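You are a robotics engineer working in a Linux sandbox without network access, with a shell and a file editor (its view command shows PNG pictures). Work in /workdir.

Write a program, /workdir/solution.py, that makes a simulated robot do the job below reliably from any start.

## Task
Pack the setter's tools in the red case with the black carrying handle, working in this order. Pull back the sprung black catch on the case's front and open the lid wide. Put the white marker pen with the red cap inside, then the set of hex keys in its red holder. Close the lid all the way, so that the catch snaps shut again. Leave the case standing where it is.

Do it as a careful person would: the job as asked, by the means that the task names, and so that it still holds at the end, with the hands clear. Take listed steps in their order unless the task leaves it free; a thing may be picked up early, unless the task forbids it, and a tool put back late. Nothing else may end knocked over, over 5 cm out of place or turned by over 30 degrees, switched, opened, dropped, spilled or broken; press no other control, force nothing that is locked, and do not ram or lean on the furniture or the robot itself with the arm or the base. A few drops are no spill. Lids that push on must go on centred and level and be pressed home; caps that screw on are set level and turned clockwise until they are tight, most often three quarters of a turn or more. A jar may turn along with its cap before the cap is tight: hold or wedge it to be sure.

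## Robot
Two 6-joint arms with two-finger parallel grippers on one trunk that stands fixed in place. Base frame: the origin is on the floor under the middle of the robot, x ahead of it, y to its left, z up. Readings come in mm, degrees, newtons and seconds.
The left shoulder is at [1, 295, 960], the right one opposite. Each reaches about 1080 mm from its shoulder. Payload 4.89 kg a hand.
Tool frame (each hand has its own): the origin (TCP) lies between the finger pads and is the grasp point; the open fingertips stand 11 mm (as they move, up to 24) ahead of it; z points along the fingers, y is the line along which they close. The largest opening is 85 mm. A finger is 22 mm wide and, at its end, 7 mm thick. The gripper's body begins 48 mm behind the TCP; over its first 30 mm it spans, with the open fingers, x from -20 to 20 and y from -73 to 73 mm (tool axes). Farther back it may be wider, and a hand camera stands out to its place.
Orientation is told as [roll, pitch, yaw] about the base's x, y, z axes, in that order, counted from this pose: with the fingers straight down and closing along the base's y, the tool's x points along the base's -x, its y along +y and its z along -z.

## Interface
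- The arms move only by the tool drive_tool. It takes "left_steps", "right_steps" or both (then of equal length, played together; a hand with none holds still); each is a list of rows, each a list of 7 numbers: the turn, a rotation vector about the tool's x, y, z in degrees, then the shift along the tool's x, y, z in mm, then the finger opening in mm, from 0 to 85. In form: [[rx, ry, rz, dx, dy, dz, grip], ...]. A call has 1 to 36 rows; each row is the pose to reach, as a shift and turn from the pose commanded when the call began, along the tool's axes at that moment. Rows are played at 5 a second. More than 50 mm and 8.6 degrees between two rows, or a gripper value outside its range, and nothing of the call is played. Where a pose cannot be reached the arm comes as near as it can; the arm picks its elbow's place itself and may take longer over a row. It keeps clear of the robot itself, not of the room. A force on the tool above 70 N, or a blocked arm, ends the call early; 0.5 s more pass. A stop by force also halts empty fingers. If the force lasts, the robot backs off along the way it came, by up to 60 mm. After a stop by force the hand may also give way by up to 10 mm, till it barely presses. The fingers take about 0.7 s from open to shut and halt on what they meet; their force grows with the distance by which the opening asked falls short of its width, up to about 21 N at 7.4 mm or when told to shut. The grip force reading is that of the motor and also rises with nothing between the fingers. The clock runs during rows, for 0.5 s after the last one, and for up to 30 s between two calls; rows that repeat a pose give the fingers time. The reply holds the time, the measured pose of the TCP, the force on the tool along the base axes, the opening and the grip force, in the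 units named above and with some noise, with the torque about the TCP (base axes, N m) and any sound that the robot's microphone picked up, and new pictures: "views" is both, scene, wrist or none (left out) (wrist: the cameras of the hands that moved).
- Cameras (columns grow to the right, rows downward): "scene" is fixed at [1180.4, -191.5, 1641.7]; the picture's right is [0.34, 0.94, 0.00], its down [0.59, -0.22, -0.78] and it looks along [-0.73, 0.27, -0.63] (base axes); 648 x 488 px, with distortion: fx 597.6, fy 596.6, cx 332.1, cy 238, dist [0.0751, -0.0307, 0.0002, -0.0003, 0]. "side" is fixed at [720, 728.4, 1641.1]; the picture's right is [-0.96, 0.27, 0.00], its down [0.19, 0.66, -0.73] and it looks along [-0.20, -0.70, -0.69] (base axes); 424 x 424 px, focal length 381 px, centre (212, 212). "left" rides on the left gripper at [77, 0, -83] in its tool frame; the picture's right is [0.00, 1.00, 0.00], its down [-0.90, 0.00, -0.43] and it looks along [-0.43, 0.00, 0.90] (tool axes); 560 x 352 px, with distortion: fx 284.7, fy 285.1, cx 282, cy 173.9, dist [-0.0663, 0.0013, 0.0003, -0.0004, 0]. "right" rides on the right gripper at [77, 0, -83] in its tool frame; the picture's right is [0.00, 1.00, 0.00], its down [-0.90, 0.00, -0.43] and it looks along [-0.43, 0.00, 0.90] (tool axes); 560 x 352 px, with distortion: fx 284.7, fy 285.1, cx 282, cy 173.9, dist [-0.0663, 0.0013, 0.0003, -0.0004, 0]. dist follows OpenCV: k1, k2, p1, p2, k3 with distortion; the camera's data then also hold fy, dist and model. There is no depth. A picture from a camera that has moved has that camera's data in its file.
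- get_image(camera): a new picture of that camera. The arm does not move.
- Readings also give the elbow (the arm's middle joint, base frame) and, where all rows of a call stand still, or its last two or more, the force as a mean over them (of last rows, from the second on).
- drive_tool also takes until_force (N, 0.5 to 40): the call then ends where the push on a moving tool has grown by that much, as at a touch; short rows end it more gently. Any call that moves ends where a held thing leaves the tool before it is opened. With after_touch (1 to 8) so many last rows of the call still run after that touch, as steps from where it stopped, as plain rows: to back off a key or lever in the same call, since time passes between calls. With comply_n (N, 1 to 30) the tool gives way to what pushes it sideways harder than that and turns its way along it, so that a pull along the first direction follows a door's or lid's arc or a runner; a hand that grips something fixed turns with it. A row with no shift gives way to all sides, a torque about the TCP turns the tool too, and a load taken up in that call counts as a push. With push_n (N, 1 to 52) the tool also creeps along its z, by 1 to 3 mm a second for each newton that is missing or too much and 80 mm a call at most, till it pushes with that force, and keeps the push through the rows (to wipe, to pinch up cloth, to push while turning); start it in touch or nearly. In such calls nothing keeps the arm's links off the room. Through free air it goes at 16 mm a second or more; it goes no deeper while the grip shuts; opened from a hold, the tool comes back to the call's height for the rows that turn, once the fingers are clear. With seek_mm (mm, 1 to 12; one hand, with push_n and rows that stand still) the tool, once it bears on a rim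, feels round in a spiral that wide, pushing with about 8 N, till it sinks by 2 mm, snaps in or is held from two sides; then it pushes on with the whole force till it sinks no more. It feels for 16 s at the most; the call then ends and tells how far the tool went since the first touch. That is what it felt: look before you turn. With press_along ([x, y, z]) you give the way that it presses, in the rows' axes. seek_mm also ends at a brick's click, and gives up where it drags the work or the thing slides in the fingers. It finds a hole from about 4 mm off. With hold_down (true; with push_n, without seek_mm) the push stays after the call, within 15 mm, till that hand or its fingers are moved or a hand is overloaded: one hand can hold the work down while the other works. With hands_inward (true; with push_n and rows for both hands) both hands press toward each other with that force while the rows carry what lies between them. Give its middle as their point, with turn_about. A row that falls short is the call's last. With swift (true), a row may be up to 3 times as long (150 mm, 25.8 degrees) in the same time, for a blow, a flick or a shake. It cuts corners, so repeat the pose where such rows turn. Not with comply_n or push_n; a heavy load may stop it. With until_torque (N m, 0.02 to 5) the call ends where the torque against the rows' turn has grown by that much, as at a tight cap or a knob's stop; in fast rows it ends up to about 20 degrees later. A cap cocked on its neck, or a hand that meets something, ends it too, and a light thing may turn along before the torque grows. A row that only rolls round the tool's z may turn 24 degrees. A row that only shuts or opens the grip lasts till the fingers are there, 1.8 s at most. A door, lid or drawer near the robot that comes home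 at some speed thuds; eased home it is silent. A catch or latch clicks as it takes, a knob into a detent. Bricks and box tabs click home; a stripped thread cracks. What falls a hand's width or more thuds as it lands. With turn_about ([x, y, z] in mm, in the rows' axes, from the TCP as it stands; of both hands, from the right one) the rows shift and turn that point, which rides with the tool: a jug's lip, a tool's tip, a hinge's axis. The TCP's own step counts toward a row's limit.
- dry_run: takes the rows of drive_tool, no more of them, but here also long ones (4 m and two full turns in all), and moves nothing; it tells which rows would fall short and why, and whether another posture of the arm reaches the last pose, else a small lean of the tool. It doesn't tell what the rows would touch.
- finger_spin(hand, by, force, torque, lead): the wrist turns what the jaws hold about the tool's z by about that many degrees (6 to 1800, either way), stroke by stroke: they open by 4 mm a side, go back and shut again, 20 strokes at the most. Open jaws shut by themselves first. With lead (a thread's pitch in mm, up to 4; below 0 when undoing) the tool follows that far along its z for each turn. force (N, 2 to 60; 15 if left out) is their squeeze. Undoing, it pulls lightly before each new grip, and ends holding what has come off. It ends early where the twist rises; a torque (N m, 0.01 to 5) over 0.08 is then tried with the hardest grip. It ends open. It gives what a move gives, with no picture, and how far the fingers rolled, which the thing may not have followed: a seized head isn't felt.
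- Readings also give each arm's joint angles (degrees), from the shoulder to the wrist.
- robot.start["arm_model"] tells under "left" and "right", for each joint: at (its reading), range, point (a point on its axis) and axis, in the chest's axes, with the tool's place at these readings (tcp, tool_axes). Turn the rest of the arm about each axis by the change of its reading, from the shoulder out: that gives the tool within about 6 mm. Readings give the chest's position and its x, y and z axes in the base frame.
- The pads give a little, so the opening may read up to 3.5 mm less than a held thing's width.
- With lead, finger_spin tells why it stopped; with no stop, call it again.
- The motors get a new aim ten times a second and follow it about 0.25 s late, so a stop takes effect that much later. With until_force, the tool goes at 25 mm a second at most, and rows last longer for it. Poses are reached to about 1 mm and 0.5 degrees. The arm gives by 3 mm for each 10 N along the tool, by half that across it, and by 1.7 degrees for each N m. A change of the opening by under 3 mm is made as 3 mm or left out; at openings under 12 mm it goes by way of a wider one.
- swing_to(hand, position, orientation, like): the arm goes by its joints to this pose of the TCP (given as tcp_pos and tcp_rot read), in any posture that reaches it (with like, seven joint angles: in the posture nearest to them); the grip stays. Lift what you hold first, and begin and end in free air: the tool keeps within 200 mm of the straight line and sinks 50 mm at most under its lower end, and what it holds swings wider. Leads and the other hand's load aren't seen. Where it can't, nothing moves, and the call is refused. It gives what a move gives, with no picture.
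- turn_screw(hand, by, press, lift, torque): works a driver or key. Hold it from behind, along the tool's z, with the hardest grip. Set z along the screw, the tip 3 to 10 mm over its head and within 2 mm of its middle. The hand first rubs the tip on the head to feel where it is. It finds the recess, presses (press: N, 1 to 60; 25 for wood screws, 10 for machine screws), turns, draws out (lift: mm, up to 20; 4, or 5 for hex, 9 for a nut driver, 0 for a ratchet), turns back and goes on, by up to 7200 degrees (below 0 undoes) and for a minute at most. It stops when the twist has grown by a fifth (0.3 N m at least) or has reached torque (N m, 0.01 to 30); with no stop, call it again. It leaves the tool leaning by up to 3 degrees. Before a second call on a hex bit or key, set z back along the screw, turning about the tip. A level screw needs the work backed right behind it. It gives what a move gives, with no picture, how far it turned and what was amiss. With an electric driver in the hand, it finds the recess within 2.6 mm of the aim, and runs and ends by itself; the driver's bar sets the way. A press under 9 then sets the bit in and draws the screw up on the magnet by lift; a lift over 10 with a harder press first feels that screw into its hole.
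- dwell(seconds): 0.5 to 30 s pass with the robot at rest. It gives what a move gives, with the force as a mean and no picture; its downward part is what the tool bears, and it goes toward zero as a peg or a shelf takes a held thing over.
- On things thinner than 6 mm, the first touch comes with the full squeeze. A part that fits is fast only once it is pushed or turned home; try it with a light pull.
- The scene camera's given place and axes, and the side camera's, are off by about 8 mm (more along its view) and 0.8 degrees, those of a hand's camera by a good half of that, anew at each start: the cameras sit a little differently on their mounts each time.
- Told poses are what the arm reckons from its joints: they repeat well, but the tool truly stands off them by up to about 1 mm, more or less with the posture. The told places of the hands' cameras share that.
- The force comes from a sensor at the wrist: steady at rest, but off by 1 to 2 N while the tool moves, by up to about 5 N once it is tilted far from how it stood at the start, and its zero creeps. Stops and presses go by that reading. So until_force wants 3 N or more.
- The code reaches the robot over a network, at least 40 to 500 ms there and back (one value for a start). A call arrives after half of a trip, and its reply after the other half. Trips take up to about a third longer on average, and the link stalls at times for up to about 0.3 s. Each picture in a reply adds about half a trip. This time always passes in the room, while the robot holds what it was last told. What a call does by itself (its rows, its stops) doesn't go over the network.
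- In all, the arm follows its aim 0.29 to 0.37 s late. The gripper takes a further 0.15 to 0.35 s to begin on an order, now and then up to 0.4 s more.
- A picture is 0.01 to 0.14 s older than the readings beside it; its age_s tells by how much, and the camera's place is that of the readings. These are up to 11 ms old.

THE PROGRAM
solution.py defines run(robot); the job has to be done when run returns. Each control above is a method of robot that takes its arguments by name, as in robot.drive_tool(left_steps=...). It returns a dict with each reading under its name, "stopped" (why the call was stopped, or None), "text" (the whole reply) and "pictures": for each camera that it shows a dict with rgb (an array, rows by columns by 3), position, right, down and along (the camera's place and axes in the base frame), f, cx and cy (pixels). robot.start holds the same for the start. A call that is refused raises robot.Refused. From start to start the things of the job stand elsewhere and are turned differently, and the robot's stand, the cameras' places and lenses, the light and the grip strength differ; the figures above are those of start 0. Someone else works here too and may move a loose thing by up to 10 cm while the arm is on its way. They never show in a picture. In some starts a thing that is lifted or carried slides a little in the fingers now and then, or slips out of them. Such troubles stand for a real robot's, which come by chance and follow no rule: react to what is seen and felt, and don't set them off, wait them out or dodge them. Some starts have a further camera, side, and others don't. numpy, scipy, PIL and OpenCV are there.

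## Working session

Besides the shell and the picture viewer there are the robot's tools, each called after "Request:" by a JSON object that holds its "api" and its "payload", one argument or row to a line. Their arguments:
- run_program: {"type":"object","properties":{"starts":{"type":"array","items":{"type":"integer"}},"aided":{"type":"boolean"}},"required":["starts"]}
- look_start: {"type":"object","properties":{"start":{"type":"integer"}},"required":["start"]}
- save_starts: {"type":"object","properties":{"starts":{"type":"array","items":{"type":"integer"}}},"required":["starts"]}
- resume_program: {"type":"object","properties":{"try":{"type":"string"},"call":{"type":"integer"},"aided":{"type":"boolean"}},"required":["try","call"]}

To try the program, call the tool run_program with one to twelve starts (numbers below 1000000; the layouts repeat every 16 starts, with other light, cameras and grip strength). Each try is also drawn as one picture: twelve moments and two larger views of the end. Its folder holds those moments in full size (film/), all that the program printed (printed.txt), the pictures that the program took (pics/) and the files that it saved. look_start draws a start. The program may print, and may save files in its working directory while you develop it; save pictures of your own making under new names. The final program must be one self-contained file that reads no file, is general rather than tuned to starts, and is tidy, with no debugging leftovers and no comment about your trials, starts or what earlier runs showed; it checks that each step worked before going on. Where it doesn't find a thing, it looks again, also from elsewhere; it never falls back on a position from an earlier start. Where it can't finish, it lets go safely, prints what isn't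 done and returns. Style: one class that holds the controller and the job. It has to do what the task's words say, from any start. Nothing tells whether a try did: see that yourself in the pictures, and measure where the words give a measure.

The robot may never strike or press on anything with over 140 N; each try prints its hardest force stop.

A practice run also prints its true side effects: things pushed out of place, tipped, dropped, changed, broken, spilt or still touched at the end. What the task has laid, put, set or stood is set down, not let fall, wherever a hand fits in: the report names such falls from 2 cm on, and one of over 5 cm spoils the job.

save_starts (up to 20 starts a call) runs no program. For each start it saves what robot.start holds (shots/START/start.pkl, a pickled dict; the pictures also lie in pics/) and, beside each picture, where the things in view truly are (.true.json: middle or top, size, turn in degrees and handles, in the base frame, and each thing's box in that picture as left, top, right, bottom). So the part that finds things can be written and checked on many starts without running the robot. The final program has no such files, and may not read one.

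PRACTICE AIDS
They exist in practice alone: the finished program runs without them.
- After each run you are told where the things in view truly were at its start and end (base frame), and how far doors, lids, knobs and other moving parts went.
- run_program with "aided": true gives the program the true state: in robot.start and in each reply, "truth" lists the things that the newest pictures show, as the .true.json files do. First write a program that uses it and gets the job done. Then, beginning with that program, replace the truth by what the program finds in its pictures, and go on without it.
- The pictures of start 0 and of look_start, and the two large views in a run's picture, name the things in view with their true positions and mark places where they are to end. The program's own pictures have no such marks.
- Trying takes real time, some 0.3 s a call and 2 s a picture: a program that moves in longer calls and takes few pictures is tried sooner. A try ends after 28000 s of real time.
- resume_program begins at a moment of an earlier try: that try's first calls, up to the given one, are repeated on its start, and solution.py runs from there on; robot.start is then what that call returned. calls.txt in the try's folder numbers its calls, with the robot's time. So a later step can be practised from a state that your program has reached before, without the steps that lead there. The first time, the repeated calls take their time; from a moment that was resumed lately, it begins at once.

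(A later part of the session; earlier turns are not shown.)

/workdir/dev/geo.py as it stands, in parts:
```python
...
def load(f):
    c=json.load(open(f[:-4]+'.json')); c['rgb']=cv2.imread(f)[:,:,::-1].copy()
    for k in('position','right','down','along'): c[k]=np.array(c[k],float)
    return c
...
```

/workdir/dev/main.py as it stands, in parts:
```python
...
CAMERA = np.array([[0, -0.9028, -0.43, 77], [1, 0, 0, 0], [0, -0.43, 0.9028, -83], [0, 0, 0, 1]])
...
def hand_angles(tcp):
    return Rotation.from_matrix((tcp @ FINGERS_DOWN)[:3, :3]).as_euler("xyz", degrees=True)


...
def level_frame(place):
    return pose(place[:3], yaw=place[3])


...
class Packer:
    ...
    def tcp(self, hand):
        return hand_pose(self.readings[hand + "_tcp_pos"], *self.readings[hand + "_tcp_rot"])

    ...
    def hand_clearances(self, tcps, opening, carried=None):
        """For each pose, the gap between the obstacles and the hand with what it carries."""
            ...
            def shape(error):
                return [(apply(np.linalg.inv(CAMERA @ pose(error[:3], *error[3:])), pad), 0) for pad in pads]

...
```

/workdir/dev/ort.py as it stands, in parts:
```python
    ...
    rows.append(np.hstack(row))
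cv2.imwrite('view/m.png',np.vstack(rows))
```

```bash
cd /workdir; sed -n 760,1047p dev/main.py; cat dev/t1.py
```

```text
            if not self.measure_case(self.look(hand), search=False):
                raise RuntimeError("the case is not where it was")
            if apart(before, self.catch_pose(0, lid, pitch))[0] < 8:
                break
        self.case[4] = lid
        goal = self.catch_pose(0, lid, pitch)
        self.opening[hand] = CATCH_WIDTH + 22
        self.move(hand, backed(goal, 20), stride=10)
        if self.feel(hand, goal, 4) > 4:
            raise RuntimeError("the fingers met something before the catch")
        width = self.set_opening(hand, 0)
        if abs(width - CATCH_WIDTH) > 3:
            raise RuntimeError(f"the fingers shut to {width:.0f} mm, not on the catch")
        # The squeeze is full at 7.4 mm short of the width and falls off evenly from there.
        return width - np.clip(7.4 * 18 / max(self.readings[hand + "_grip_force"], 1), 3, 7.4)

    def swing_lid(self, hand, stages):
        """Leads the pinched catch through stages of (catch angle, lid angle, hand pitch)."""
        angles = [step for a, b in zip(stages, stages[1:])
                  for step in np.linspace(a, b, 1 + int(np.ceil(np.abs(np.subtract(a, b)).max() / 3)))[1:]]
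        self.follow(hand, [self.catch_pose(*step) for step in angles])
        if abs(self.readings[hand + "_opening"] - CATCH_WIDTH) > 3:
            raise RuntimeError("the catch slipped out of the fingers")
        self.case[4] = stages[-1][1]

    def release_catch(self, hand):
        self.set_opening(hand, CATCH_WIDTH + 22)
        self.move(hand, backed(self.tcp(hand), 45), stride=15)
        self.opening[hand] = WIDE

    def open_lid(self):
        """Pulls the catch back and carries the lid by it till it leans on its stop."""
        hand, pitch = self.choose_lid_hand()
        self.survey_case(hand)
        if self.case[4] == LID_OPEN:
            return
        light = self.pinch_catch(hand, 0, CATCH_PITCH)
        pulled, ajar = (CATCH_FREE, 0, CATCH_PITCH + CATCH_FREE), (0, 18, CATCH_PITCH + 18)
        lifted = CATCH_FREE, 6, CATCH_PITCH + CATCH_FREE + 6
        self.swing_lid(hand, [(0, 0, CATCH_PITCH), pulled, lifted, ajar])
        standing = self.case.copy()
        if not self.measure_case(self.look(hand), search=False) or abs(self.case[4] - ajar[1]) > 8:
            self.case = standing
            self.swing_lid(hand, [ajar, lifted, pulled])
            raise RuntimeError("the lid did not come free of the case")
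        self.case = standing
        self.set_opening(hand, light)
        self.swing_lid(hand, [ajar, (0, LID_OPEN - 3, pitch)])
        self.case[4] = LID_OPEN
        self.release_catch(hand)
        self.survey_case(hand)
        if self.case[4] != LID_OPEN:
            raise RuntimeError("the lid did not stay open")

    def close_lid(self):
        """Lowers the lid by its catch and lets the catch snap in."""
        hand, pitch = self.choose_lid_hand()
        self.survey_case(hand)
        if self.case[4] > 0:
            self.set_opening(hand, self.pinch_catch(hand, LID_OPEN, pitch))
            # The catch turns with the hand as far as its stop; from there on it swivels between the pads.
            self.swing_lid(hand, [(0, LID_OPEN, pitch), (CATCH_STOP, LID_OPEN - CATCH_STOP, pitch),
                                  (CATCH_STOP, 0, CATCH_PITCH + 5)])
            self.release_catch(hand)
        if not self.is_latched(hand):
            self.press_lid(hand)
            if not self.is_latched(hand):
                raise RuntimeError("the catch has not snapped shut")

    def is_latched(self, hand):
        """Whether, seen from the front, the lid lies on the body and the catch hangs flat."""
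        self.opening[hand] = WIDE
        self.travel(hand, backed(self.catch_pose(0, 0, CATCH_PITCH), 45))
        view = self.look(hand)
        if not self.measure_case(view, (0,), search=False):
            raise RuntimeError("the shut case cannot be made out")
        gap, self.case[4] = self.case[4], 0
        frame = level_frame(self.case)

        def lip_contrast(angle):
            lip = frame @ turned(CATCH_PIVOT, (0, 1, 0), angle)
            pixels = project(view, apply(lip, [(-89, y, 42) for y in range(-10, 11, 2)]))[0]
            outward = np.array([0, -2.5])
            return np.mean(sample(view["dark"], pixels - outward) - sample(view["dark"], pixels + outward))

        catch = max(np.arange(-10, CATCH_STOP), key=lip_contrast)
        print(f"The lid stands at {gap:.1f} degrees and the catch at {catch:.0f}.")
        return gap < 1.2 and catch < 8

    def press_lid(self, hand):
        """Presses on the lid between the catch and the handle."""
        touch = self.within_reach(hand, level_frame(self.case) @ hand_pose((-42, 0, LID[1][2] + tip_reach(15))))
        self.opening[hand] = 15
        self.travel(hand, backed(touch, 45))
        self.feel(hand, backed(touch, -8), 15)
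        self.move(hand, backed(touch, 45))

    # The tools

    def plan_grasp(self, item, seen, attempt):
        """The hand, pose and opening that take a tool across its middle with the most room."""
        width, middle = 2 * seen["box"][1][1], seen["frame"][:3, 3]
        hand = "left" if middle[1] > 0 else "right"
        hand = hand if seen["level"] == "bench" else item["side"]
        heading = np.degrees(np.arctan2(seen["frame"][1, 0], seen["frame"][0, 0]))
        yaws = [yaw for yaw in (heading + np.array([0, 180]) + 180) % 360 - 180 if abs(yaw) < 135]
        wanted, plans = (0, 15, -15)[attempt % 3], []
        for yaw, roll, pitch, along, slack in itertools.product(
                yaws, (0, -8, 8, -16, 16), (0, -12, 12), (0, -15, 15, -28, 28), (22, 10)):
            tcp = hand_pose(apply(seen["frame"], (along, 0, 0)), roll, pitch, yaw)
            sink = min((apply(tcp, pad_points(side, opening))[:, 2].min() - seen["floor"] - gap) / -tcp[2, 2]
                       for side in (-1, 1) for opening, gap in ((width, item["tips"]), (width + slack, 2)))
            tcp = backed(tcp, -sink)
            room = self.hand_clearances([backed(tcp, back) for back in range(0, 200, 25)], width + slack).min()
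            cost = 0.3 * (abs(roll) + abs(pitch)) + 0.15 * abs(along - wanted) + 0.02 * abs(yaw) - 0.3 * slack
            plans.append((min(room, 22) - cost, room, tcp, width + slack))
        for _, room, tcp, opening in sorted(plans, key=lambda plan: -plan[0]):
            if room > 2 and all(self.arm_clearance(hand, backed(tcp, back)) > 5 for back in (0, 70, 140)):
                return hand, tcp, opening
        return None

    def pick(self, item, seen, attempt):
        """Closes in on a tool, looking again on the way, and lifts it."""
        for back in (140, 70, 70, 70, 70):
            plan = self.plan_grasp(item, seen, attempt)
            if plan is None:
                raise RuntimeError(f"there is no room to take the {item['name']}")
            hand, goal, self.opening[hand] = plan
            if back < 140 and max(apart(self.tcp(hand), backed(goal, back))) < 6:
                break
            self.park(*set(SIDES) - {hand})
            self.travel(hand, backed(goal, back))
            seen = self.find_item(self.look(hand), item, [seen["level"]], goal[:3, 3], 130)
            if not seen:
                raise RuntimeError(f"the {item['name']} is no longer where it was")
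        self.move(hand, backed(goal, 55), stride=10)
        if self.feel(hand, goal) > 4:
            raise RuntimeError(f"the fingers met something above the {item['name']}")
        width = self.set_opening(hand, 0)
        if min(abs(width - shape[0]) for shape in item["shapes"]) > 4:
            raise RuntimeError(f"the fingers shut to {width:.0f} mm, not on the {item['name']}")
        lying = np.linalg.inv(goal) @ seen["frame"]
        ends = np.sign(-lying[0, 0])
        seat = (pose((lying[0, 3], 0, lying[2, 3]), pitch=np.degrees(np.arcsin(ends * lying[2, 0])))
                @ FINGERS_DOWN @ pose(yaw=90 - 90 * ends))
        self.held = {**seen, "item": item, "hand": hand, "width": width, "seat": seat, "origin": goal}
        self.move(hand, backed(goal, 140), stride=20)

    def plan_place(self, keep_free):
        """The pose that lays the carried tool on the case's floor with the most room, and the room there."""
        held, frame = self.held, level_frame(self.case)
        hand, opening = held["hand"], held["width"] + 9
        seat = held["seat"]
        tilt = np.degrees(np.arcsin(-seat[2, 0] * np.sign(seat[0, 0])))
        plans = []
        for yaw, pitch in itertools.product(range(-70, 71, 10), {0, round(-tilt / 2), round(-tilt)}):
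            turn = hand_pose(pitch=pitch, yaw=yaw)
            lowest = min(apply(turn @ seat, corners(held["box"]))[:, 2].min(),
                         apply(turn, pad_points(1, held["width"]))[:, 2].min())
            middle = (turn @ seat)[:3, 3]
            spots = list(itertools.product(range(-24, 25, 4), range(-68, 69, 4)))
            tcps = [frame @ shifted(turn, x - middle[0], y - middle[1], WALL - lowest) for x, y in spots]
            rooms = self.hand_clearances(tcps, opening, held)
            ranks = np.minimum(rooms, 14) + 0.05 * rooms - 0.25 * abs(pitch + tilt)
            if keep_free:
                ranks += 0.15 * SIDES[hand] * np.array(spots)[:, 1]
            plans += [(ranks[k], rooms[k], tcps[k]) for k in np.argsort(-ranks)[:4]]
        best = None
        for rank, room, tcp in sorted(plans, key=lambda plan: -plan[0]):
            if best and rank < best[0]:
                break
            leaned = self.within_reach(hand, tcp)
            arm = self.arm_clearance(hand, leaned)
            room = min(self.hand_clearances([leaned], opening, held)[0], arm)
            rank -= 0.7 * apart(tcp, leaned)[1] + max(0, 14 - arm)
            if room > 2 and (best is None or rank > best[0]):
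                best = rank, leaned
        if best is None:
            raise RuntimeError(f"there is no room in the case for the {held['item']['name']}")
        return best[1], opening

    def place(self, keep_free):
        """Lowers the carried tool into the case till the floor bears it, and lets go."""
        hand = self.held["hand"]
        self.measure_seat(self.look(hand))
        self.survey_case(hand)
        if self.case[4] != LID_OPEN:
            raise RuntimeError("the lid is not open")
        for _ in range(3):
            goal, opening = self.plan_place(keep_free)
            above = self.within_reach(hand, shifted(goal, z=BODY[1][2] + 25))
            self.travel(hand, above)
            planned = self.held["seat"], level_frame(self.case)
            view = self.look(hand)
            self.measure_seat(view)
            self.measure_case(view)
            self.case[4] = LID_OPEN
            if max(*apart(planned[0], self.held["seat"]), *apart(planned[1], level_frame(self.case))) > 5:
                continue
            if self.feel(hand, shifted(goal, z=-6), 4) < 22:
                self.held = None
                self.set_opening(hand, opening)
                self.move(hand, shifted(self.tcp(hand), z=3), above, stride=15)
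                return
            self.move(hand, above, stride=15)
        raise RuntimeError(f"the {self.held['item']['name']} does not go down into the case")

    def pack(self, item, keep_free, attempt):
        """Brings a tool into the case and makes sure that it lies there."""
        if self.case[4] != LID_OPEN:
            self.open_lid()
        seen = self.search_item(item)
        hand = item["side"]
        if seen["level"] != "case" or self.plan_grasp(item, seen, attempt):
            self.pick(item, seen, attempt)
            hand = self.held["hand"]
            self.place(keep_free)
        self.opening[hand] = WIDE
        self.survey_case(hand)
        self.travel(hand, self.within_reach(hand, level_frame(self.case) @ hand_pose((10, 0, 190))))
        seen = self.find_item(self.look(hand), item, ["case"], self.case, 110)
        if not seen:
            self.dropped.add(item["name"])
            raise RuntimeError(f"the {item['name']} is not seen in the case")
        self.packed[item["name"]] = np.linalg.inv(level_frame(self.case)) @ seen["frame"], seen["box"]

    # The job

    def find_case(self):
        """Finds the case and its carton and calibrates both hands' cameras."""
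        if self.case is None:
            pictures = self.robot.start["pictures"]
            views = [make_view(pictures[name], self.gains[name]) for name in pictures if name not in SIDES]
        else:
            views = self.room_views()
        if not self.spot_case(views) and not self.spot_case(views + [self.look(hand) for hand in SIDES]):
            raise RuntimeError("no red case is in view")
        for hand in SIDES:
            self.calibrate(hand)
        views = [self.look(hand) for hand in SIDES]
        self.measure_carton(views + [self.survey_case(self.choose_lid_hand()[0])])

    def let_go(self):
        """Sets down what is carried, opens the fingers and draws both hands back."""
        if self.held:
            hand, origin = self.held["hand"], self.held["origin"]
            try:
                self.travel(hand, backed(origin, 140))
                self.move(hand, backed(origin, 50))
            except RuntimeError as trouble:
                print(f"Cannot take it back: {trouble}.")
            if self.held:
                self.held = None
                tcp = self.tcp(hand)
                self.feel(hand, shifted(tcp, z=origin[2, 3] - tcp[2, 3] - 10), 4)
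        for hand in SIDES:
            if self.opening[hand] < WIDE:
                self.set_opening(hand, min(max(self.readings[hand + "_opening"] + 10, self.opening[hand]), WIDE))
            try:
                if self.case is not None and self.tcp(hand)[2, 3] < self.case[2] + 130:
                    self.move(hand, self.within_reach(hand, backed(self.tcp(hand), 110)), stride=20)
            except RuntimeError as trouble:
                print(f"Cannot draw back: {trouble}.")
            self.opening[hand] = WIDE

    def run(self):
        steps = [("finding the case", lambda attempt: self.find_case()),
                 ("opening the lid", lambda attempt: self.open_lid()),
                 ("packing the marker pen", lambda attempt: self.pack(MARKER, True, attempt)),
                 ("packing the hex key set", lambda attempt: self.pack(HEX_KEYS, False, attempt)),
                 ("closing the lid", lambda attempt: self.close_lid()),
                 ("clearing the hands", lambda attempt: [self.park(hand) for hand in SIDES])]
        for index, (name, step) in enumerate(steps):
            for attempt in range(6):
                try:
                    step(attempt)
                    break
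                except (RuntimeError, self.robot.Refused) as trouble:
                    print(f"Trouble {name}: {trouble}.")
                    self.let_go()
            else:
                print("Not done: " + ", ".join(name for name, _ in steps[index:]) + ".")
                return
        print("Done: both tools are in the case and its catch is shut.")


def run(robot):
    Packer(robot).run()
import sys,pickle,glob,json,time; sys.path.insert(0,'dev')
from main import *
np.set_printoptions(precision=1,suppress=True,linewidth=150)
class Fake:
    Refused=KeyError
    def __init__(s,st): s.start=st
def truth(i):
    T={}
    for f in glob.glob(f'shots/{i}/pics/*.true.json'):
        for t in json.load(open(f))['things']: T[t['name']]=t
    return T
def case_true(T): return np.array([*T['tip case lid']['handles'][0][:2],950,T['welding tip case']['yaw']+90,0.])
if __name__=='__main__':
  for i in map(int,sys.argv[1:]):
    st=pickle.load(open(f'shots/{i}/start.pkl','rb')); p=Packer(Fake(st)); t=time.time(); o=[]
    for names in(['scene'],[n for n in st['pictures'] if n not in SIDES]):
        ok=p.spot_case([make_view(st['pictures'][n],p.gains[n]) for n in names]); o+=[ok,(p.case-case_true(truth(i)))[:4]]
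    print(i,*o,round(time.time()-t,1))
```

```bash
cd /workdir; cat > dev/dbg.py <<'EOF'


# ---- development wrapper ----
import time as _time, pickle as _pickle, traceback as _tb
np.set_printoptions(precision=1, suppress=True, linewidth=170)
_fit_edges = fit_edges
_last = {}
def fit_edges(*a, **k):
    r = _fit_edges(*a, **k); _last["agree"] = r[1]; return r

class Dbg(Packer):
    def __init__(s, robot):
        super().__init__(robot); s.T = {}; s.note(robot.start); s.log = []; s.npic = 0; s.ncall = 0
    def note(s, reply):
        for t in reply.get("truth") or []: s.T[t["name"]] = t
    def say(s, *a): print(f"[{s.readings['time_s']:.0f}s c{s.ncall}]", *a)
    def ctrue(s):
        T = s.T
        if "welding tip case" not in T or "tip case lid" not in T: return None
        return T
    def play(s, hand, poses, **o):
        r = super().play(hand, poses, **o); s.note(r); s.ncall += (len(poses) + 35) // 36
        if r["stopped"] and "until_force" not in o: s.say("STOP", r["stopped"])
        if "heard" in r["text"]: s.say([l for l in r["text"].splitlines() if "heard" in l])
        return r
    def look(s, hand):
        v = super().look(hand)
        s.log.append(dict(hand=hand, call=s.ncall, tcp=s.tcp(hand), op=s.readings[hand + "_opening"], mount=s.mount[hand], gains=s.gains[hand],
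            pic=s.readings["pictures"][hand], case=None if s.case is None else s.case.copy(), carton=s.carton, truth=dict(s.T),
            held=s.held and {k: v for k, v in s.held.items() if k != "probes"}, packed=dict(s.packed)))
        return v
    def calibrate(s, hand):
        super().calibrate(hand)
        e = np.linalg.inv(CAMERA) @ s.mount[hand]
        s.say("cal", hand, e[:3, 3], Rotation.from_matrix(e[:3, :3]).as_euler("xyz", degrees=True), round(_last["agree"], 2))
    def measure_case(s, view, *a, **k):
        ok = super().measure_case(view, *a, **k)
        s.say("case L%d" % (len(s.log) - 1), ok, s.case, round(_last["agree"], 2), "lid true", s.T.get("tip case lid", {}).get("now", ""))
        return ok
    def measure_carton(s, views):
        super().measure_carton(views); s.say("carton", s.carton)
    def find_item(s, view, item, levels, centre, radius):
        r = super().find_item(view, item, levels, centre, radius); t = s.T.get(item["name"])
        s.say("find L%d" % (len(s.log) - 1), item["name"], r and (r["level"], r["frame"][:3, 3], round(np.degrees(np.arctan2(r["frame"][1, 0], r["frame"][0, 0])), 1), round(float(r["sureness"]), 2), round(float(r["rank"]), 2)),
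              "true", t and (t.get("middle") or t.get("top"), t.get("yaw")))
        return r
    def feel(s, hand, goal, force=5):
        r = super().feel(hand, goal, force); s.say("feel left", round(r, 1), s.readings["stopped"] and "touch", s.readings[hand + "_wrist_force"]); return r
    def set_opening(s, hand, opening):
        r = super().set_opening(hand, opening); s.say("open", hand, round(opening, 1), "->", r, s.readings[hand + "_grip_force"]); return r
    def plan_grasp(s, item, seen, attempt):
        r = super().plan_grasp(item, seen, attempt); s.say("grasp", r and (r[0], r[1][:3, 3], hand_angles(r[1]), r[2])); return r
    def plan_place(s, *a):
        r = super().plan_place(*a); loc = np.linalg.inv(level_frame(s.case)) @ r[0]
        s.say("place", loc[:3, 3], hand_angles(loc), "room", round(s.hand_clearances([r[0]], r[1], s.held)[0], 1)); return r
    def measure_seat(s, view):
        b = s.held["seat"]; super().measure_seat(view); a = s.held["seat"]
        s.say("seat L%d" % (len(s.log) - 1), b[:3, 3], "->", a[:3, 3], "tilt", round(np.degrees(np.arcsin(a[2, 0])), 1))

def run(robot):
    p = Dbg(robot); t = _time.process_time()
    try: p.run()
    except Exception: _tb.print_exc(file=__import__("sys").stdout)
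    p.say("cpu", round(_time.process_time() - t), "packed", {k: v[0][:3, 3] for k, v in p.packed.items()})
    _pickle.dump(p.log, open("log.pkl", "wb"))
EOF
cat > dev/mk.sh <<'EOF'
#!/bin/bash
cd /workdir; cat dev/main.py dev/dbg.py > solution.py; python3 -c "import ast;ast.parse(open('solution.py').read())"
EOF
chmod +x dev/mk.sh; dev/mk.sh; cat shots/0/pics/*scene*.true.json | python3 -m json.tool | head -120
```

```text
{
    "time_s": 0.0,
    "things": [
        {
            "name": "tip case lid",
            "centre": [
                632.0,
                13.0,
                1026.0
            ],
            "handles": [
                [
                    632.0,
                    13.0,
                    1055.0
                ]
            ],
            "moves": "turns",
            "axis": [
                0.61,
                0.79,
                0.0
            ],
            "pivot": [
                691.0,
                -32.0,
                1013.0
            ],
            "now": -0.0,
            "shut_open": [
                0.0,
                100.0
            ],
            "box": [
                237,
                276,
                421,
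                389
            ]
        },
        {
            "name": "marker pen",
            "centre": [
                669.0,
                386.0,
                829.0
            ],
            "size": [
                135.0,
                20.0,
                18.0
            ],
            "yaw": -163.0,
            "tilt": 0,
            "foot_top_z": [
                820.0,
                838.0
            ],
            "box": [
                509,
                341,
                581,
                400
            ]
        },
        {
            "name": "welding tip case",
            "centre": [
                633.0,
                12.0,
                983.0
            ],
            "size": [
                220.0,
                154.0,
                67.0
            ],
            "yaw": -128.0,
            "tilt": 0,
            "foot_top_z": [
                950.0,
                1017.0
            ],
            "box": [
                240,
                329,
                417,
                422
            ]
        },
        {
            "name": "hex key set",
            "centre": [
                469.0,
                -300.0,
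                834.0
            ],
            "size": [
                105.0,
                36.0,
                28.0
            ],
            "yaw": -154.0,
            "tilt": 0,
            "foot_top_z": [
                820.0,
                848.0
            ],
            "box": [
                90,
                359,
                147,
                418
            ]
        },
        {
            "name": "tip case catch",
            "centre": [
                570.0,
                61.0,
```

Request:
{"api": "run_program", "payload": {
  "starts": [0],
  "aided": true
}}

```text
start 0: the program ran to its end; ended at 492 s after 177 calls; force stops 0; side effects: none; picture: runs/008_start0/film.png
truly, at the start (base frame, mm): tip case lid middle [632.0, 13.0, 1026.0], turned to -0.0 degrees (shut 0.0, open 100.0); marker pen middle [669.0, 386.0, 829.0], turned -163.0 degrees; welding tip case middle [633.0, 12.0, 983.0], turned -128.0 degrees; hex key set middle [469.0, -300.0, 834.0], turned -154.0 degrees; tip case catch middle [570.0, 61.0, 1003.0], turned to -0.0 degrees (shut 0.0, open 40.0)
truly, at the end (base frame, mm): tip case lid middle [629.0, 16.0, 1026.0], turned to -0.0 degrees (shut 0.0, open 100.0); marker pen middle [649.0, 50.0, 964.0], turned 94.0 degrees; welding tip case middle [630.0, 15.0, 983.0], turned -126.0 degrees; hex key set middle [601.0, -17.0, 968.0], turned 104.0 degrees; tip case catch middle [566.0, 62.0, 1003.0], turned to -0.0 degrees (shut 0.0, open 40.0); round table power switch middle [781.0, 302.0, 872.0], turned to 0.0 degrees (shut 0.0, open 90.0); round table index button middle [781.0, 241.0, 865.0], slid to -0.0 (shut 0.0, open 4.0)
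truly, parts that move: tip case lid turns from 0 (shut) to 100 (open) degrees: -0 at the start, -0 to 100 on the way, -0 at the end; tip case catch turns from 0 (shut) to 40 (open) degrees: -0 at the start, -0 to 39.8 on the way, -0 at the end; round table power switch turns from 0 (shut) to 90 (open) degrees: 0 at the start, 0 to 0 on the way, 0 at the end; round table index button slides from 0 (shut) to 4 (open) mm: -0 at the start, -0 to -0 on the way, -0 at the end; gauge plunger slides from 0 (shut) to 70 (open) mm: 0 at the start, 0 to 0 on the way, 0 at the end; small round table turns from 0 (shut) to 360 (open) degrees: -0 at the start, -0 to -0 on the way, -0 at the end; scale power button slides from 0 (shut) to 4 (open) mm: -0 at the start, -0 to -0 on the way, -0 at the end; scale tare button slides from 0 (shut) to 4 (open) mm: -0 at the start, -0 to -0 on the way, -0 at the end
0.4, -0.1, 2.7]
[352s c127] open left 24.1 -> 24.4 0.1
[360s c130] case L33 True [630.7  13.8 951.4 -36.4  99.9] 0.86 lid true 100.0
[364s c132] find L34 marker pen ('case', array([648.7,  47.8, 963.4]), np.float64(95.0), 1.0, 9.9) true (None, 94.0)
[368s c134] find L35 hex key set ('bench', array([ 468.7, -299. ,  835.4]), np.float64(-153.8), 1.0, 7.42) true (None, -154.0)
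[368s c134] grasp ('right', array([ 468.7, -299. ,  851. ]), array([ 0. ,  0. , 26.3]), np.float64(58.0))
[381s c137] find L36 hex key set ('bench', array([ 467.7, -300. ,  835.4]), np.float64(-153.8), 1.0, 8.8) true (None, -154.0)
[381s c137] grasp ('right', array([ 467.7, -300. ,  851. ]), array([ 0. ,  0. , 26.3]), np.float64(58.0))
[387s c140] find L37 hex key set ('bench', array([ 467.7, -300. ,  835.4]), np.float64(-153.8), 1.0, 9.61) true (None, -154.0)
[387s c140] grasp ('right', array([ 467.7, -300. ,  851. ]), array([ 0. ,  0. , 26.3]), np.float64(58.0))
[393s c142] feel left 0.5 None [0.2, 0.2, 1.3]
[395s c143] open right 0 -> 35.9 20.3
[400s c145] seat L38 [-0.   0.  15.6] -> [ 0.1  0.  22.6] tilt -1.0
[408s c147] case L39 True [631.2  12.9 951.6 -36.1 100.7] 1.0 lid true 100.0
[408s c147] place [ -4.3 -43.8  39.6] [  0.  -1. -40.] room 14.0
[413s c149] seat L40 [ 0.1  0.  22.6] -> [ 2.7  0.  20.6] tilt -3.0
[413s c149] case L40 True [631.5  12.4 952.9 -36.7 101.5] 0.81 lid true 100.0
[419s c150] feel left 2.3 None [-2.1, -0.4, 8.0]
[421s c151] open right 44.9 -> 45.6 0.1
[429s c154] case L41 True [631.   13.1 952.5 -36.  100.1] 0.85 lid true 100.0
[433s c156] find L42 hex key set ('case', array([602.5, -19.4, 969.5]), np.float64(103.7), 1.0, 10.25) true (None, 104.0)
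[443s c159] case L43 True [630.8  14.1 952.  -36.2 100.1] 0.85 lid true 100.0
[447s c161] case L44 True [633.2  12.9 951.4 -36.1 100.5] 0.62 lid true 100.0
[452s c163] feel left 0.8 None [0.8, 1.3, 1.0]
[454s c164] open left 0 -> 27.9 21.0
[456s c165] open left 21.6 -> 27.9 21.2
[464s c166] ['heard: click']
[466s c167] open left 50.0 -> 50.8 0.1
[471s c170] case L45 True [629.7  17.8 950.  -35.9  -0.2] 0.87 lid true -0.0
The lid stands at -0.2 degrees and the catch at 8.
[479s c172] feel left 6.5 None [-2.9, 1.1, 13.5]
[486s c175] case L46 True [630.4  16.9 949.8 -35.8  -0. ] 0.91 lid true -0.0
The lid stands at -0.0 degrees and the catch at 7.
Done: both tools are in the case and its catch is shut.
[492s c177] cpu 45 packed {'marker pen': array([-5.7, 38. , 12. ]), 'hex key set': array([ -3.9, -43. ,  17. ])}
```

```bash
cd /workdir; cat runs/008_start0/printed.txt; ls runs/008_start0 runs/008_start0/film
```

```text
[9s c4] cal left [-4.5 -2.4 -2.3] [-0. -0. -0.] 0.16
[19s c8] cal right [-0.5 -1.3 -7.1] [-0. -0. -0.] 0.3
[29s c13] case L2 True [632.9  13.8 948.1 -37.5   0.5] 0.93 lid true -0.0
[29s c13] carton [650.4   1.3 948.1   0. ]
[34s c16] case L3 True [633.   13.9 948.  -37.5   0.5] 0.93 lid true -0.0
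[39s c18] case L4 True [632.9  13.7 949.7 -37.1   0. ] 0.93 lid true -0.0
[44s c20] feel left 0.5 None [1.2, 2.4, 1.3]
[46s c21] open left 0 -> 27.9 21.2
[53s c23] case L5 True [633.4  13.9 949.6 -37.3  18.9] 0.8 lid true 18.0
[55s c24] open left 21.6 -> 27.9 20.5
[64s c26] open left 50.0 -> 50.4 0.0
[71s c29] case L6 True [634.2  15.9 950.2 -36.7 101.5] 0.87 lid true 100.0
[76s c31] find L7 marker pen ('bench', array([666.6, 387.1, 829.2]), np.float64(-164.0), 1.0, 6.08) true (None, -163.0)
[76s c31] grasp ('left', array([666.6, 387.1, 847.7]), array([ 0., -0., 16.]), np.float64(38.5))
[86s c34] find L8 marker pen ('bench', array([668.6, 385.6, 829.2]), np.float64(-164.0), 1.0, 7.63) true (None, -163.0)
[86s c34] grasp ('left', array([668.6, 385.6, 847.7]), array([ 0., -0., 16.]), np.float64(38.5))
[92s c37] find L9 marker pen ('bench', array([669.1, 385.1, 829.2]), np.float64(-163.2), 1.0, 7.8) true (None, -163.0)
[92s c37] grasp ('left', array([669.1, 385.1, 847.7]), array([ 0. , -0. , 16.8]), np.float64(38.5))
[98s c39] feel left 0.8 None [0.2, -0.2, 0.1]
[100s c40] open left 0 -> 0.0 15.5
Trouble packing the marker pen: the fingers shut to 0 mm, not on the marker pen.
[102s c41] open left 10.0 -> 10.1 0.1
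[111s c44] find L10 marker pen ('bench', array([665.2, 508.9, 829.2]), np.float64(164.0), 1.0, 7.01) true (None, 164.0)
[111s c44] grasp ('left', array([650.8, 513. , 847.7]), array([ -0.,  -0., -16.]), np.float64(38.5))
[121s c47] find L11 marker pen ('bench', array([667.3, 509.5, 829.2]), np.float64(164.0), 1.0, 8.44) true (None, 164.0)
[121s c47] grasp ('left', array([652.9, 513.7, 847.7]), array([ -0.,  -0., -16.]), np.float64(38.5))
[127s c50] find L12 marker pen ('bench', array([667.4, 508.7, 829.2]), np.float64(164.0), 1.0, 8.51) true (None, 164.0)
[127s c50] grasp ('left', array([652.9, 512.8, 847.7]), array([ -0.,  -0., -16.]), np.float64(38.5))
[133s c52] feel left 0.4 None [0.0, -0.1, 0.4]
[135s c53] open left 0 -> 17.6 20.9
[140s c55] seat L13 [-15.    0.   18.4] -> [-14.   0.  16.] tilt -2.0
[148s c57] case L14 True [634.   15.8 950.6 -36.6 104.3] 1.0 lid true 100.0
[148s c57] place [-5.4 24.8 28.1] [ 0. -2. 50.] room 14.0
[154s c59] seat L15 [-14.   0.  16.] -> [-14.   0.  16.] tilt -2.0
[154s c59] case L15 True [630.8  13.6 951.3 -36.1 101. ] 0.75 lid true 100.0
Trouble packing the marker pen: the marker pen slipped out of the fingers.
[159s c61] open left 10.0 -> 10.1 0.1
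[167s c64] find L16 marker pen ('case', array([587.1,  56.1, 963.3]), np.float64(49.0), 1.0, 7.5) true (None, 32.0)
[167s c64] grasp ('left', array([577.3,  44.8, 981.7]), array([ 0., -0., 49.]), np.float64(38.5))
[167s c64] grasp ('left', array([577.3,  44.8, 981.7]), array([ 0., -0., 49.]), np.float64(38.5))
[179s c67] find L17 marker pen ('case', array([596.8,   9.8, 963.3]), np.float64(31.7), 1.0, 9.55) true (None, 32.0)
[179s c67] grasp ('left', array([587.5,  -3.7, 986.2]), array([16. , -0. , 31.8]), np.float64(38.5))
[185s c70] find L18 marker pen ('case', array([597. ,  10.3, 963.3]), np.float64(32.2), 1.0, 9.72) true (None, 32.0)
[185s c70] grasp ('left', array([587.8,  -3.3, 986.2]), array([16. , -0. , 32.3]), np.float64(38.5))
[192s c72] feel left 0.3 None [0.6, -0.6, 0.2]
[194s c73] open left 0 -> 15.5 20.4
[196s c74] STOP stopped in row 6 (left hand): the held thing left the tool; the commanded pose is now the measured one
Trouble packing the marker pen: the marker pen slipped out of the fingers.
[198s c75] open left 10.0 -> 10.1 0.1
[206s c78] find L19 marker pen ('case', array([586.1,  56.7, 963.3]), np.float64(50.5), 1.0, 7.55) true (None, 32.0)
[206s c78] grasp ('left', array([586.1,  56.7, 981.7]), array([ 0. , -0. , 50.5]), np.float64(38.5))
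[206s c78] grasp ('left', array([586.1,  56.7, 981.7]), array([ 0. , -0. , 50.5]), np.float64(38.5))
[217s c81] find L20 marker pen ('case', array([594.6,  -3.3, 963.3]), np.float64(32.2), 1.0, 9.77) true (None, 32.0)
[217s c81] grasp ('left', array([608.8,   2.3, 983.7]), array([ 8. , -0. , 32.3]), np.float64(26.5))
[224s c84] find L21 marker pen ('case', array([595.8,  -3.7, 963.3]), np.float64(31.5), 1.0, 9.32) true (None, 32.0)
[224s c84] grasp ('left', array([610.1,   1.7, 983.7]), array([ 8. ,  0. , 31.5]), np.float64(38.5))
[230s c86] feel left 0.2 None [0.0, 0.2, 0.4]
[232s c87] open left 0 -> 19.9 21.1
[237s c89] seat L22 [15.   0.  20.6] -> [14.5  0.  19.6] tilt 2.0
[243s c91] case L23 True [630.5  14.7 951.3 -36.1 104.7] 1.0 lid true 100.0
[243s c91] place [ 4.9 25.4 32.1] [  0.  -2. -50.] room 14.0
[247s c92] STOP stopped in row 11 (left hand): the held thing left the tool; the commanded pose is now the measured one
Trouble packing the marker pen: the marker pen slipped out of the fingers.
[250s c93] open left 10.0 -> 10.1 0.1
[258s c96] find L24 marker pen ('case', array([677.6,  27.2, 963.3]), np.float64(-108.8), 1.0, 10.15) true (None, -108.0)
[258s c96] grasp ('left', array([680.4,  55.8, 986.3]), array([-16. ,   0. ,  71.2]), np.float64(38.5))
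[258s c96] grasp ('left', array([680.4,  55.8, 986.3]), array([-16. ,   0. ,  71.2]), np.float64(38.5))
[271s c99] find L25 marker pen ('case', array([680.9,  22.3, 963.3]), np.float64(-106.5), 1.0, 10.45) true (None, -108.0)
[271s c99] grasp ('left', array([682.5,  51. , 986.3]), array([-16. ,  -0. ,  73.5]), np.float64(38.5))
[277s c102] find L26 marker pen ('case', array([682.5,  22.5, 963.3]), np.float64(-105.0), 1.0, 10.93) true (None, -108.0)
[277s c102] grasp ('left', array([683.4,  51.3, 986.3]), array([-16.,   0.,  75.]), np.float64(38.5))
[284s c104] feel left 1.5 None [0.3, -0.1, 1.1]
[286s c105] open left 0 -> 16.0 20.9
[288s c106] STOP stopped in row 6 (left hand): the held thing left the tool; the commanded pose is now the measured one
Trouble packing the marker pen: the marker pen slipped out of the fingers.
[290s c107] open left 10.0 -> 10.1 0.1
[298s c110] find L27 marker pen ('case', array([670.4,  33.5, 963.3]), np.float64(-103.0), 1.0, 10.37) true (None, -102.0)
[298s c110] grasp ('left', array([671. ,  48.8, 983.8]), array([-8., -0., 77.]), np.float64(26.5))
[298s c110] grasp ('left', array([671. ,  48.8, 983.8]), array([-8., -0., 77.]), np.float64(26.5))
[312s c113] find L28 marker pen ('case', array([673.5,  29.3, 963.3]), np.float64(-102.2), 1.0, 10.35) true (None, -102.0)
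[312s c113] grasp ('left', array([670.2,  45.3, 986.3]), array([-16. ,   0. ,  77.8]), np.float64(38.5))
[318s c116] find L29 marker pen ('case', array([673.7,  28.8, 963.3]), np.float64(-102.2), 1.0, 10.82) true (None, -102.0)
[318s c116] grasp ('left', array([670.5,  44.9, 986.3]), array([-16. ,   0. ,  77.8]), np.float64(38.5))
[324s c118] feel left 0.6 None [0.2, 0.1, 0.8]
[326s c119] open left 0 -> 15.1 20.2
[331s c121] seat L30 [15.   0.  23.8] -> [14.3  0.  25.3] tilt 0.0
[338s c123] case L31 True [631.2  13.9 951.3 -36.  105. ] 0.97 lid true 100.0
[338s c123] place [ 5.2 25.1 37.3] [  0.  -0. -50.] room 14.0
[344s c125] seat L32 [14.3  0.  25.3] -> [14.3  0.  25.3] tilt 0.0
[344s c125] case L32 True [632.1  13.1 951.5 -36.2 107.8] 0.72 lid true 100.0
[350s c126] feel left 7.3 touch [-0.4, -0.1, 2.7]
[352s c127] open left 24.1 -> 24.4 0.1
[360s c130] case L33 True [630.7  13.8 951.4 -36.4  99.9] 0.86 lid true 100.0
[364s c132] find L34 marker pen ('case', array([648.7,  47.8, 963.4]), np.float64(95.0), 1.0, 9.9) true (None, 94.0)
[368s c134] find L35 hex key set ('bench', array([ 468.7, -299. ,  835.4]), np.float64(-153.8), 1.0, 7.42) true (None, -154.0)
[368s c134] grasp ('right', array([ 468.7, -299. ,  851. ]), array([ 0. ,  0. , 26.3]), np.float64(58.0))
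[381s c137] find L36 hex key set ('bench', array([ 467.7, -300. ,  835.4]), np.float64(-153.8), 1.0, 8.8) true (None, -154.0)
[381s c137] grasp ('right', array([ 467.7, -300. ,  851. ]), array([ 0. ,  0. , 26.3]), np.float64(58.0))
[387s c140] find L37 hex key set ('bench', array([ 467.7, -300. ,  835.4]), np.float64(-153.8), 1.0, 9.61) true (None, -154.0)
[387s c140] grasp ('right', array([ 467.7, -300. ,  851. ]), array([ 0. ,  0. , 26.3]), np.float64(58.0))
[393s c142] feel left 0.5 None [0.2, 0.2, 1.3]
[395s c143] open right 0 -> 35.9 20.3
[400s c145] seat L38 [-0.   0.  15.6] -> [ 0.1  0.  22.6] tilt -1.0
[408s c147] case L39 True [631.2  12.9 951.6 -36.1 100.7] 1.0 lid true 100.0
[408s c147] place [ -4.3 -43.8  39.6] [  0.  -1. -40.] room 14.0
[413s c149] seat L40 [ 0.1  0.  22.6] -> [ 2.7  0.  20.6] tilt -3.0
[413s c149] case L40 True [631.5  12.4 952.9 -36.7 101.5] 0.81 lid true 100.0
[419s c150] feel left 2.3 None [-2.1, -0.4, 8.0]
[421s c151] open right 44.9 -> 45.6 0.1
[429s c154] case L41 True [631.   13.1 952.5 -36.  100.1] 0.85 lid true 100.0
[433s c156] find L42 hex key set ('case', array([602.5, -19.4, 969.5]), np.float64(103.7), 1.0, 10.25) true (None, 104.0)
[443s c159] case L43 True [630.8  14.1 952.  -36.2 100.1] 0.85 lid true 100.0
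[447s c161] case L44 True [633.2  12.9 951.4 -36.1 100.5] 0.62 lid true 100.0
[452s c163] feel left 0.8 None [0.8, 1.3, 1.0]
[454s c164] open left 0 -> 27.9 21.0
[456s c165] open left 21.6 -> 27.9 21.2
[464s c166] ['heard: click']
[466s c167] open left 50.0 -> 50.8 0.1
[471s c170] case L45 True [629.7  17.8 950.  -35.9  -0.2] 0.87 lid true -0.0
The lid stands at -0.2 degrees and the catch at 8.
[479s c172] feel left 6.5 None [-2.9, 1.1, 13.5]
[486s c175] case L46 True [630.4  16.9 949.8 -35.8  -0. ] 0.91 lid true -0.0
The lid stands at -0.0 degrees and the catch at 7.
Done: both tools are in the case and its catch is shut.
[492s c177] cpu 45 packed {'marker pen': array([-5.7, 38. , 12. ]), 'hex key set': array([ -3.9, -43. ,  17. ])}
runs/008_start0:
calls.txt
film
film.png
log.pkl
pics
printed.txt
solution.py

runs/008_start0/film:
00_0s.png
01_24s.png
02_44s.png
03_75s.png
04_98s.png
05_133s.png
06_166s.png
07_212s.png
08_265s.png
09_331s.png
10_398s.png
11_492s.png
```

View /workdir/runs/008_start0/film.png

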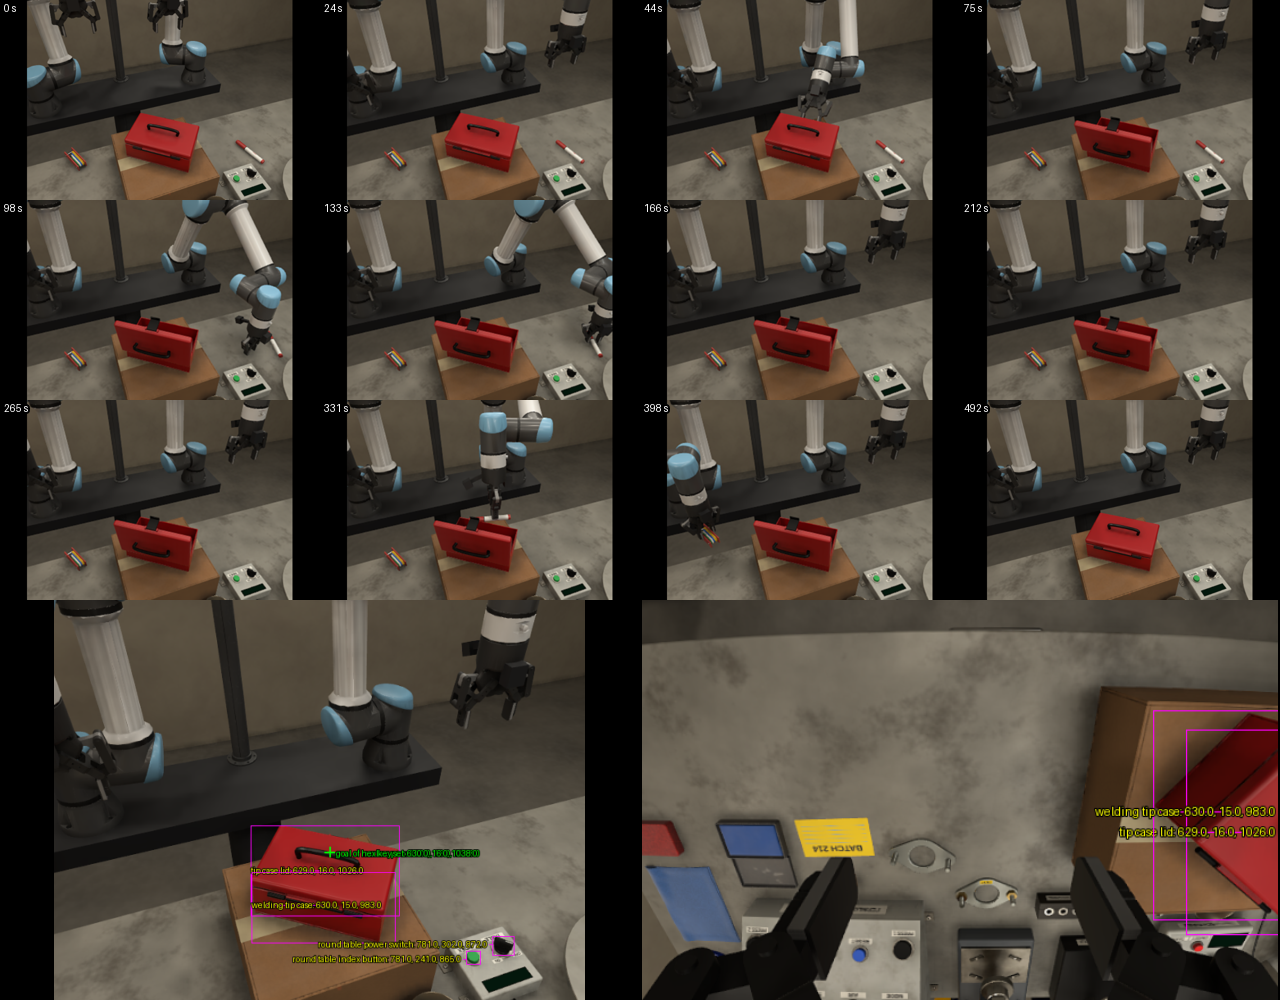

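```bash
cd /workdir; cat > dev/lv.py <<'EOF'
"""lv.py LOG cols scale idx... -> view/m.png"""
import sys,pickle,cv2,numpy as np
L=pickle.load(open(sys.argv[1] if sys.argv[1].endswith('pkl') else f'runs/{sys.argv[1]}/log.pkl','rb')); cols=int(sys.argv[2]); sc=float(sys.argv[3])
ims=[]
for i in map(int,sys.argv[4:]):
    im=cv2.resize(np.ascontiguousarray(L[i]['pic']['rgb'][...,::-1]),None,fx=sc,fy=sc,interpolation=cv2.INTER_CUBIC)
    cv2.putText(im,f'L{i}',(4,16),0,0.55,(0,255,255),1); ims.append(im)
while len(ims)%cols: ims.append(np.zeros_like(ims[0]))
cv2.imwrite('view/m.png',np.vstack([np.hstack(ims[k:k+cols]) for k in range(0,len(ims),cols)]))
EOF
python3 dev/lv.py 008_start0 3 0.9 9 10 12 13 14 15 22 30 32; sed -n 36,62p runs/008_start0/calls.txt | cut -c1-220; grep -n "marker\|def pick" dev/e*.py dev/base.py | head -30
```

```text
36 90.6 s drive_tool
37 92.0 s drive_tool
38 94.7 s drive_tool
39 98.1 s drive_tool
40 100.4 s drive_tool
41 102.4 s drive_tool
42 105.3 s drive_tool
43 109.4 s drive_tool
44 110.8 s drive_tool
45 115.2 s drive_tool
46 119.3 s drive_tool
47 120.8 s drive_tool
48 123.0 s drive_tool
49 125.2 s drive_tool
50 126.7 s drive_tool
51 129.3 s drive_tool
52 133.0 s drive_tool
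53 135.0 s drive_tool
54 138.3 s drive_tool
55 139.7 s drive_tool
56 146.5 s drive_tool
57 148.0 s drive_tool
58 152.6 s drive_tool
59 154.1 s drive_tool
60 157.2 s drive_tool
61 159.2 s drive_tool
62 162.1 s drive_tool
dev/e5.py:4:    for h,n in (('left','marker pen'),('right','hex key set')):
```

View /workdir/view/m.png

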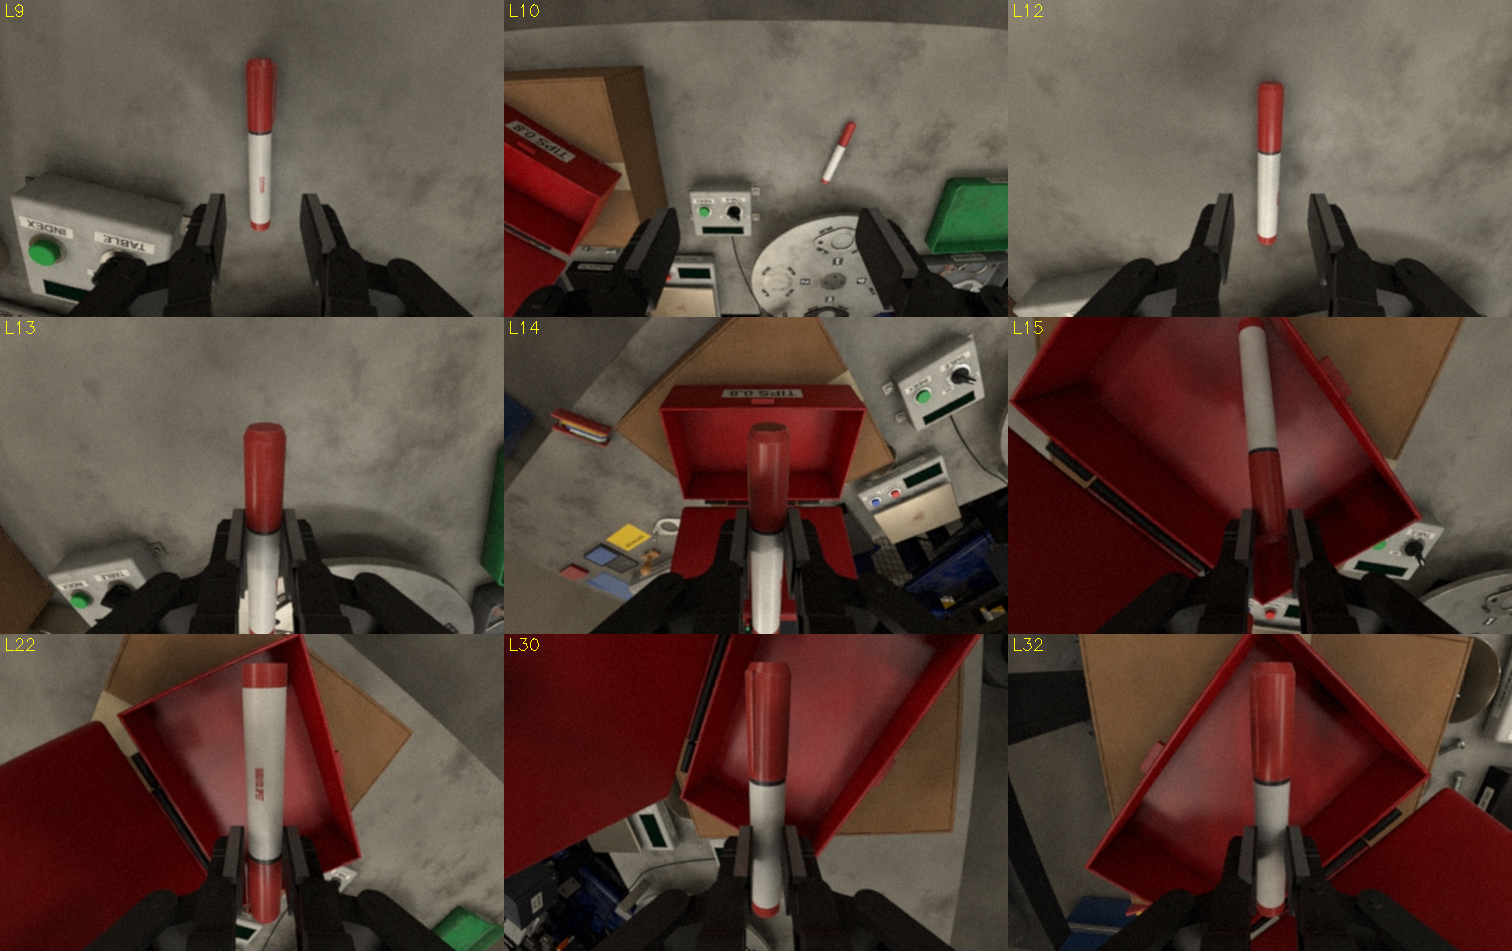

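```bash
cd /workdir; python3 - <<'EOF'
import cv2,numpy as np
a=[cv2.imread(f'runs/008_start0/film/{n}.png') for n in ('03_75s','04_98s','05_133s')]
print(a[0].shape)
h,w=a[0].shape[:2]
cv2.imwrite('view/m.png',np.hstack([cv2.resize(x[int(h*.5):,int(w*.65):],None,fx=2.3,fy=2.3,interpolation=cv2.INTER_CUBIC) for x in a]))
EOF
cat dev/e5.py
```

```text
(400, 640, 3)
def run(robot):
    b=B2(robot); b.frame()
    r=robot.dry_run(right_steps=[[0,0,0,-300,0,0,85],[0,0,0,-900,0,0,85]]); print({k:v for k,v in r.items() if k not in('truth',)})
    for h,n in (('left','marker pen'),('right','hex key set')):
        t=b.truth[n]; c=np.array(t['centre']); yaw=(t['yaw']+90)%180-90
        R=rpy([0,0,yaw])
        b.go(h,[(c+[0,0,300],R,85)],views='wrist')
        b.go(h,[(c+[0,0,120],R,85)],views='wrist')
        b.go(h,[(c+[0,0,50],R,50)],views='wrist')
        rep=b.go(h,[(c+[0,0,0],R,50)],mm=10,until_force=5)
        print(rep[h+'_tcp_pos'])
        p,_=b.pose(h)
        b.go(h,[(p+[0,0,5],R,50)])
        b.go(h,[(*b.cmd[h],0)],hold=2)
        b.go(h,[(c+[0,0,120],R,0)],views='wrist')
    b.go('left',[(np.array([500,300,1250.]),rpy([0,0,0]))])
    b.go('right',[(np.array([500,-300,1250.]),rpy([0,0,0]))])
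    b.go('left',[(np.array([450,100,1300.]),rpy([0,0,0]))],views='both')
    b.go('right',[(np.array([450,-100,1250.]),rpy([0,0,0])),(np.array([450,-100,1250.]),rpy([0,-60,90]))],views='both')
```

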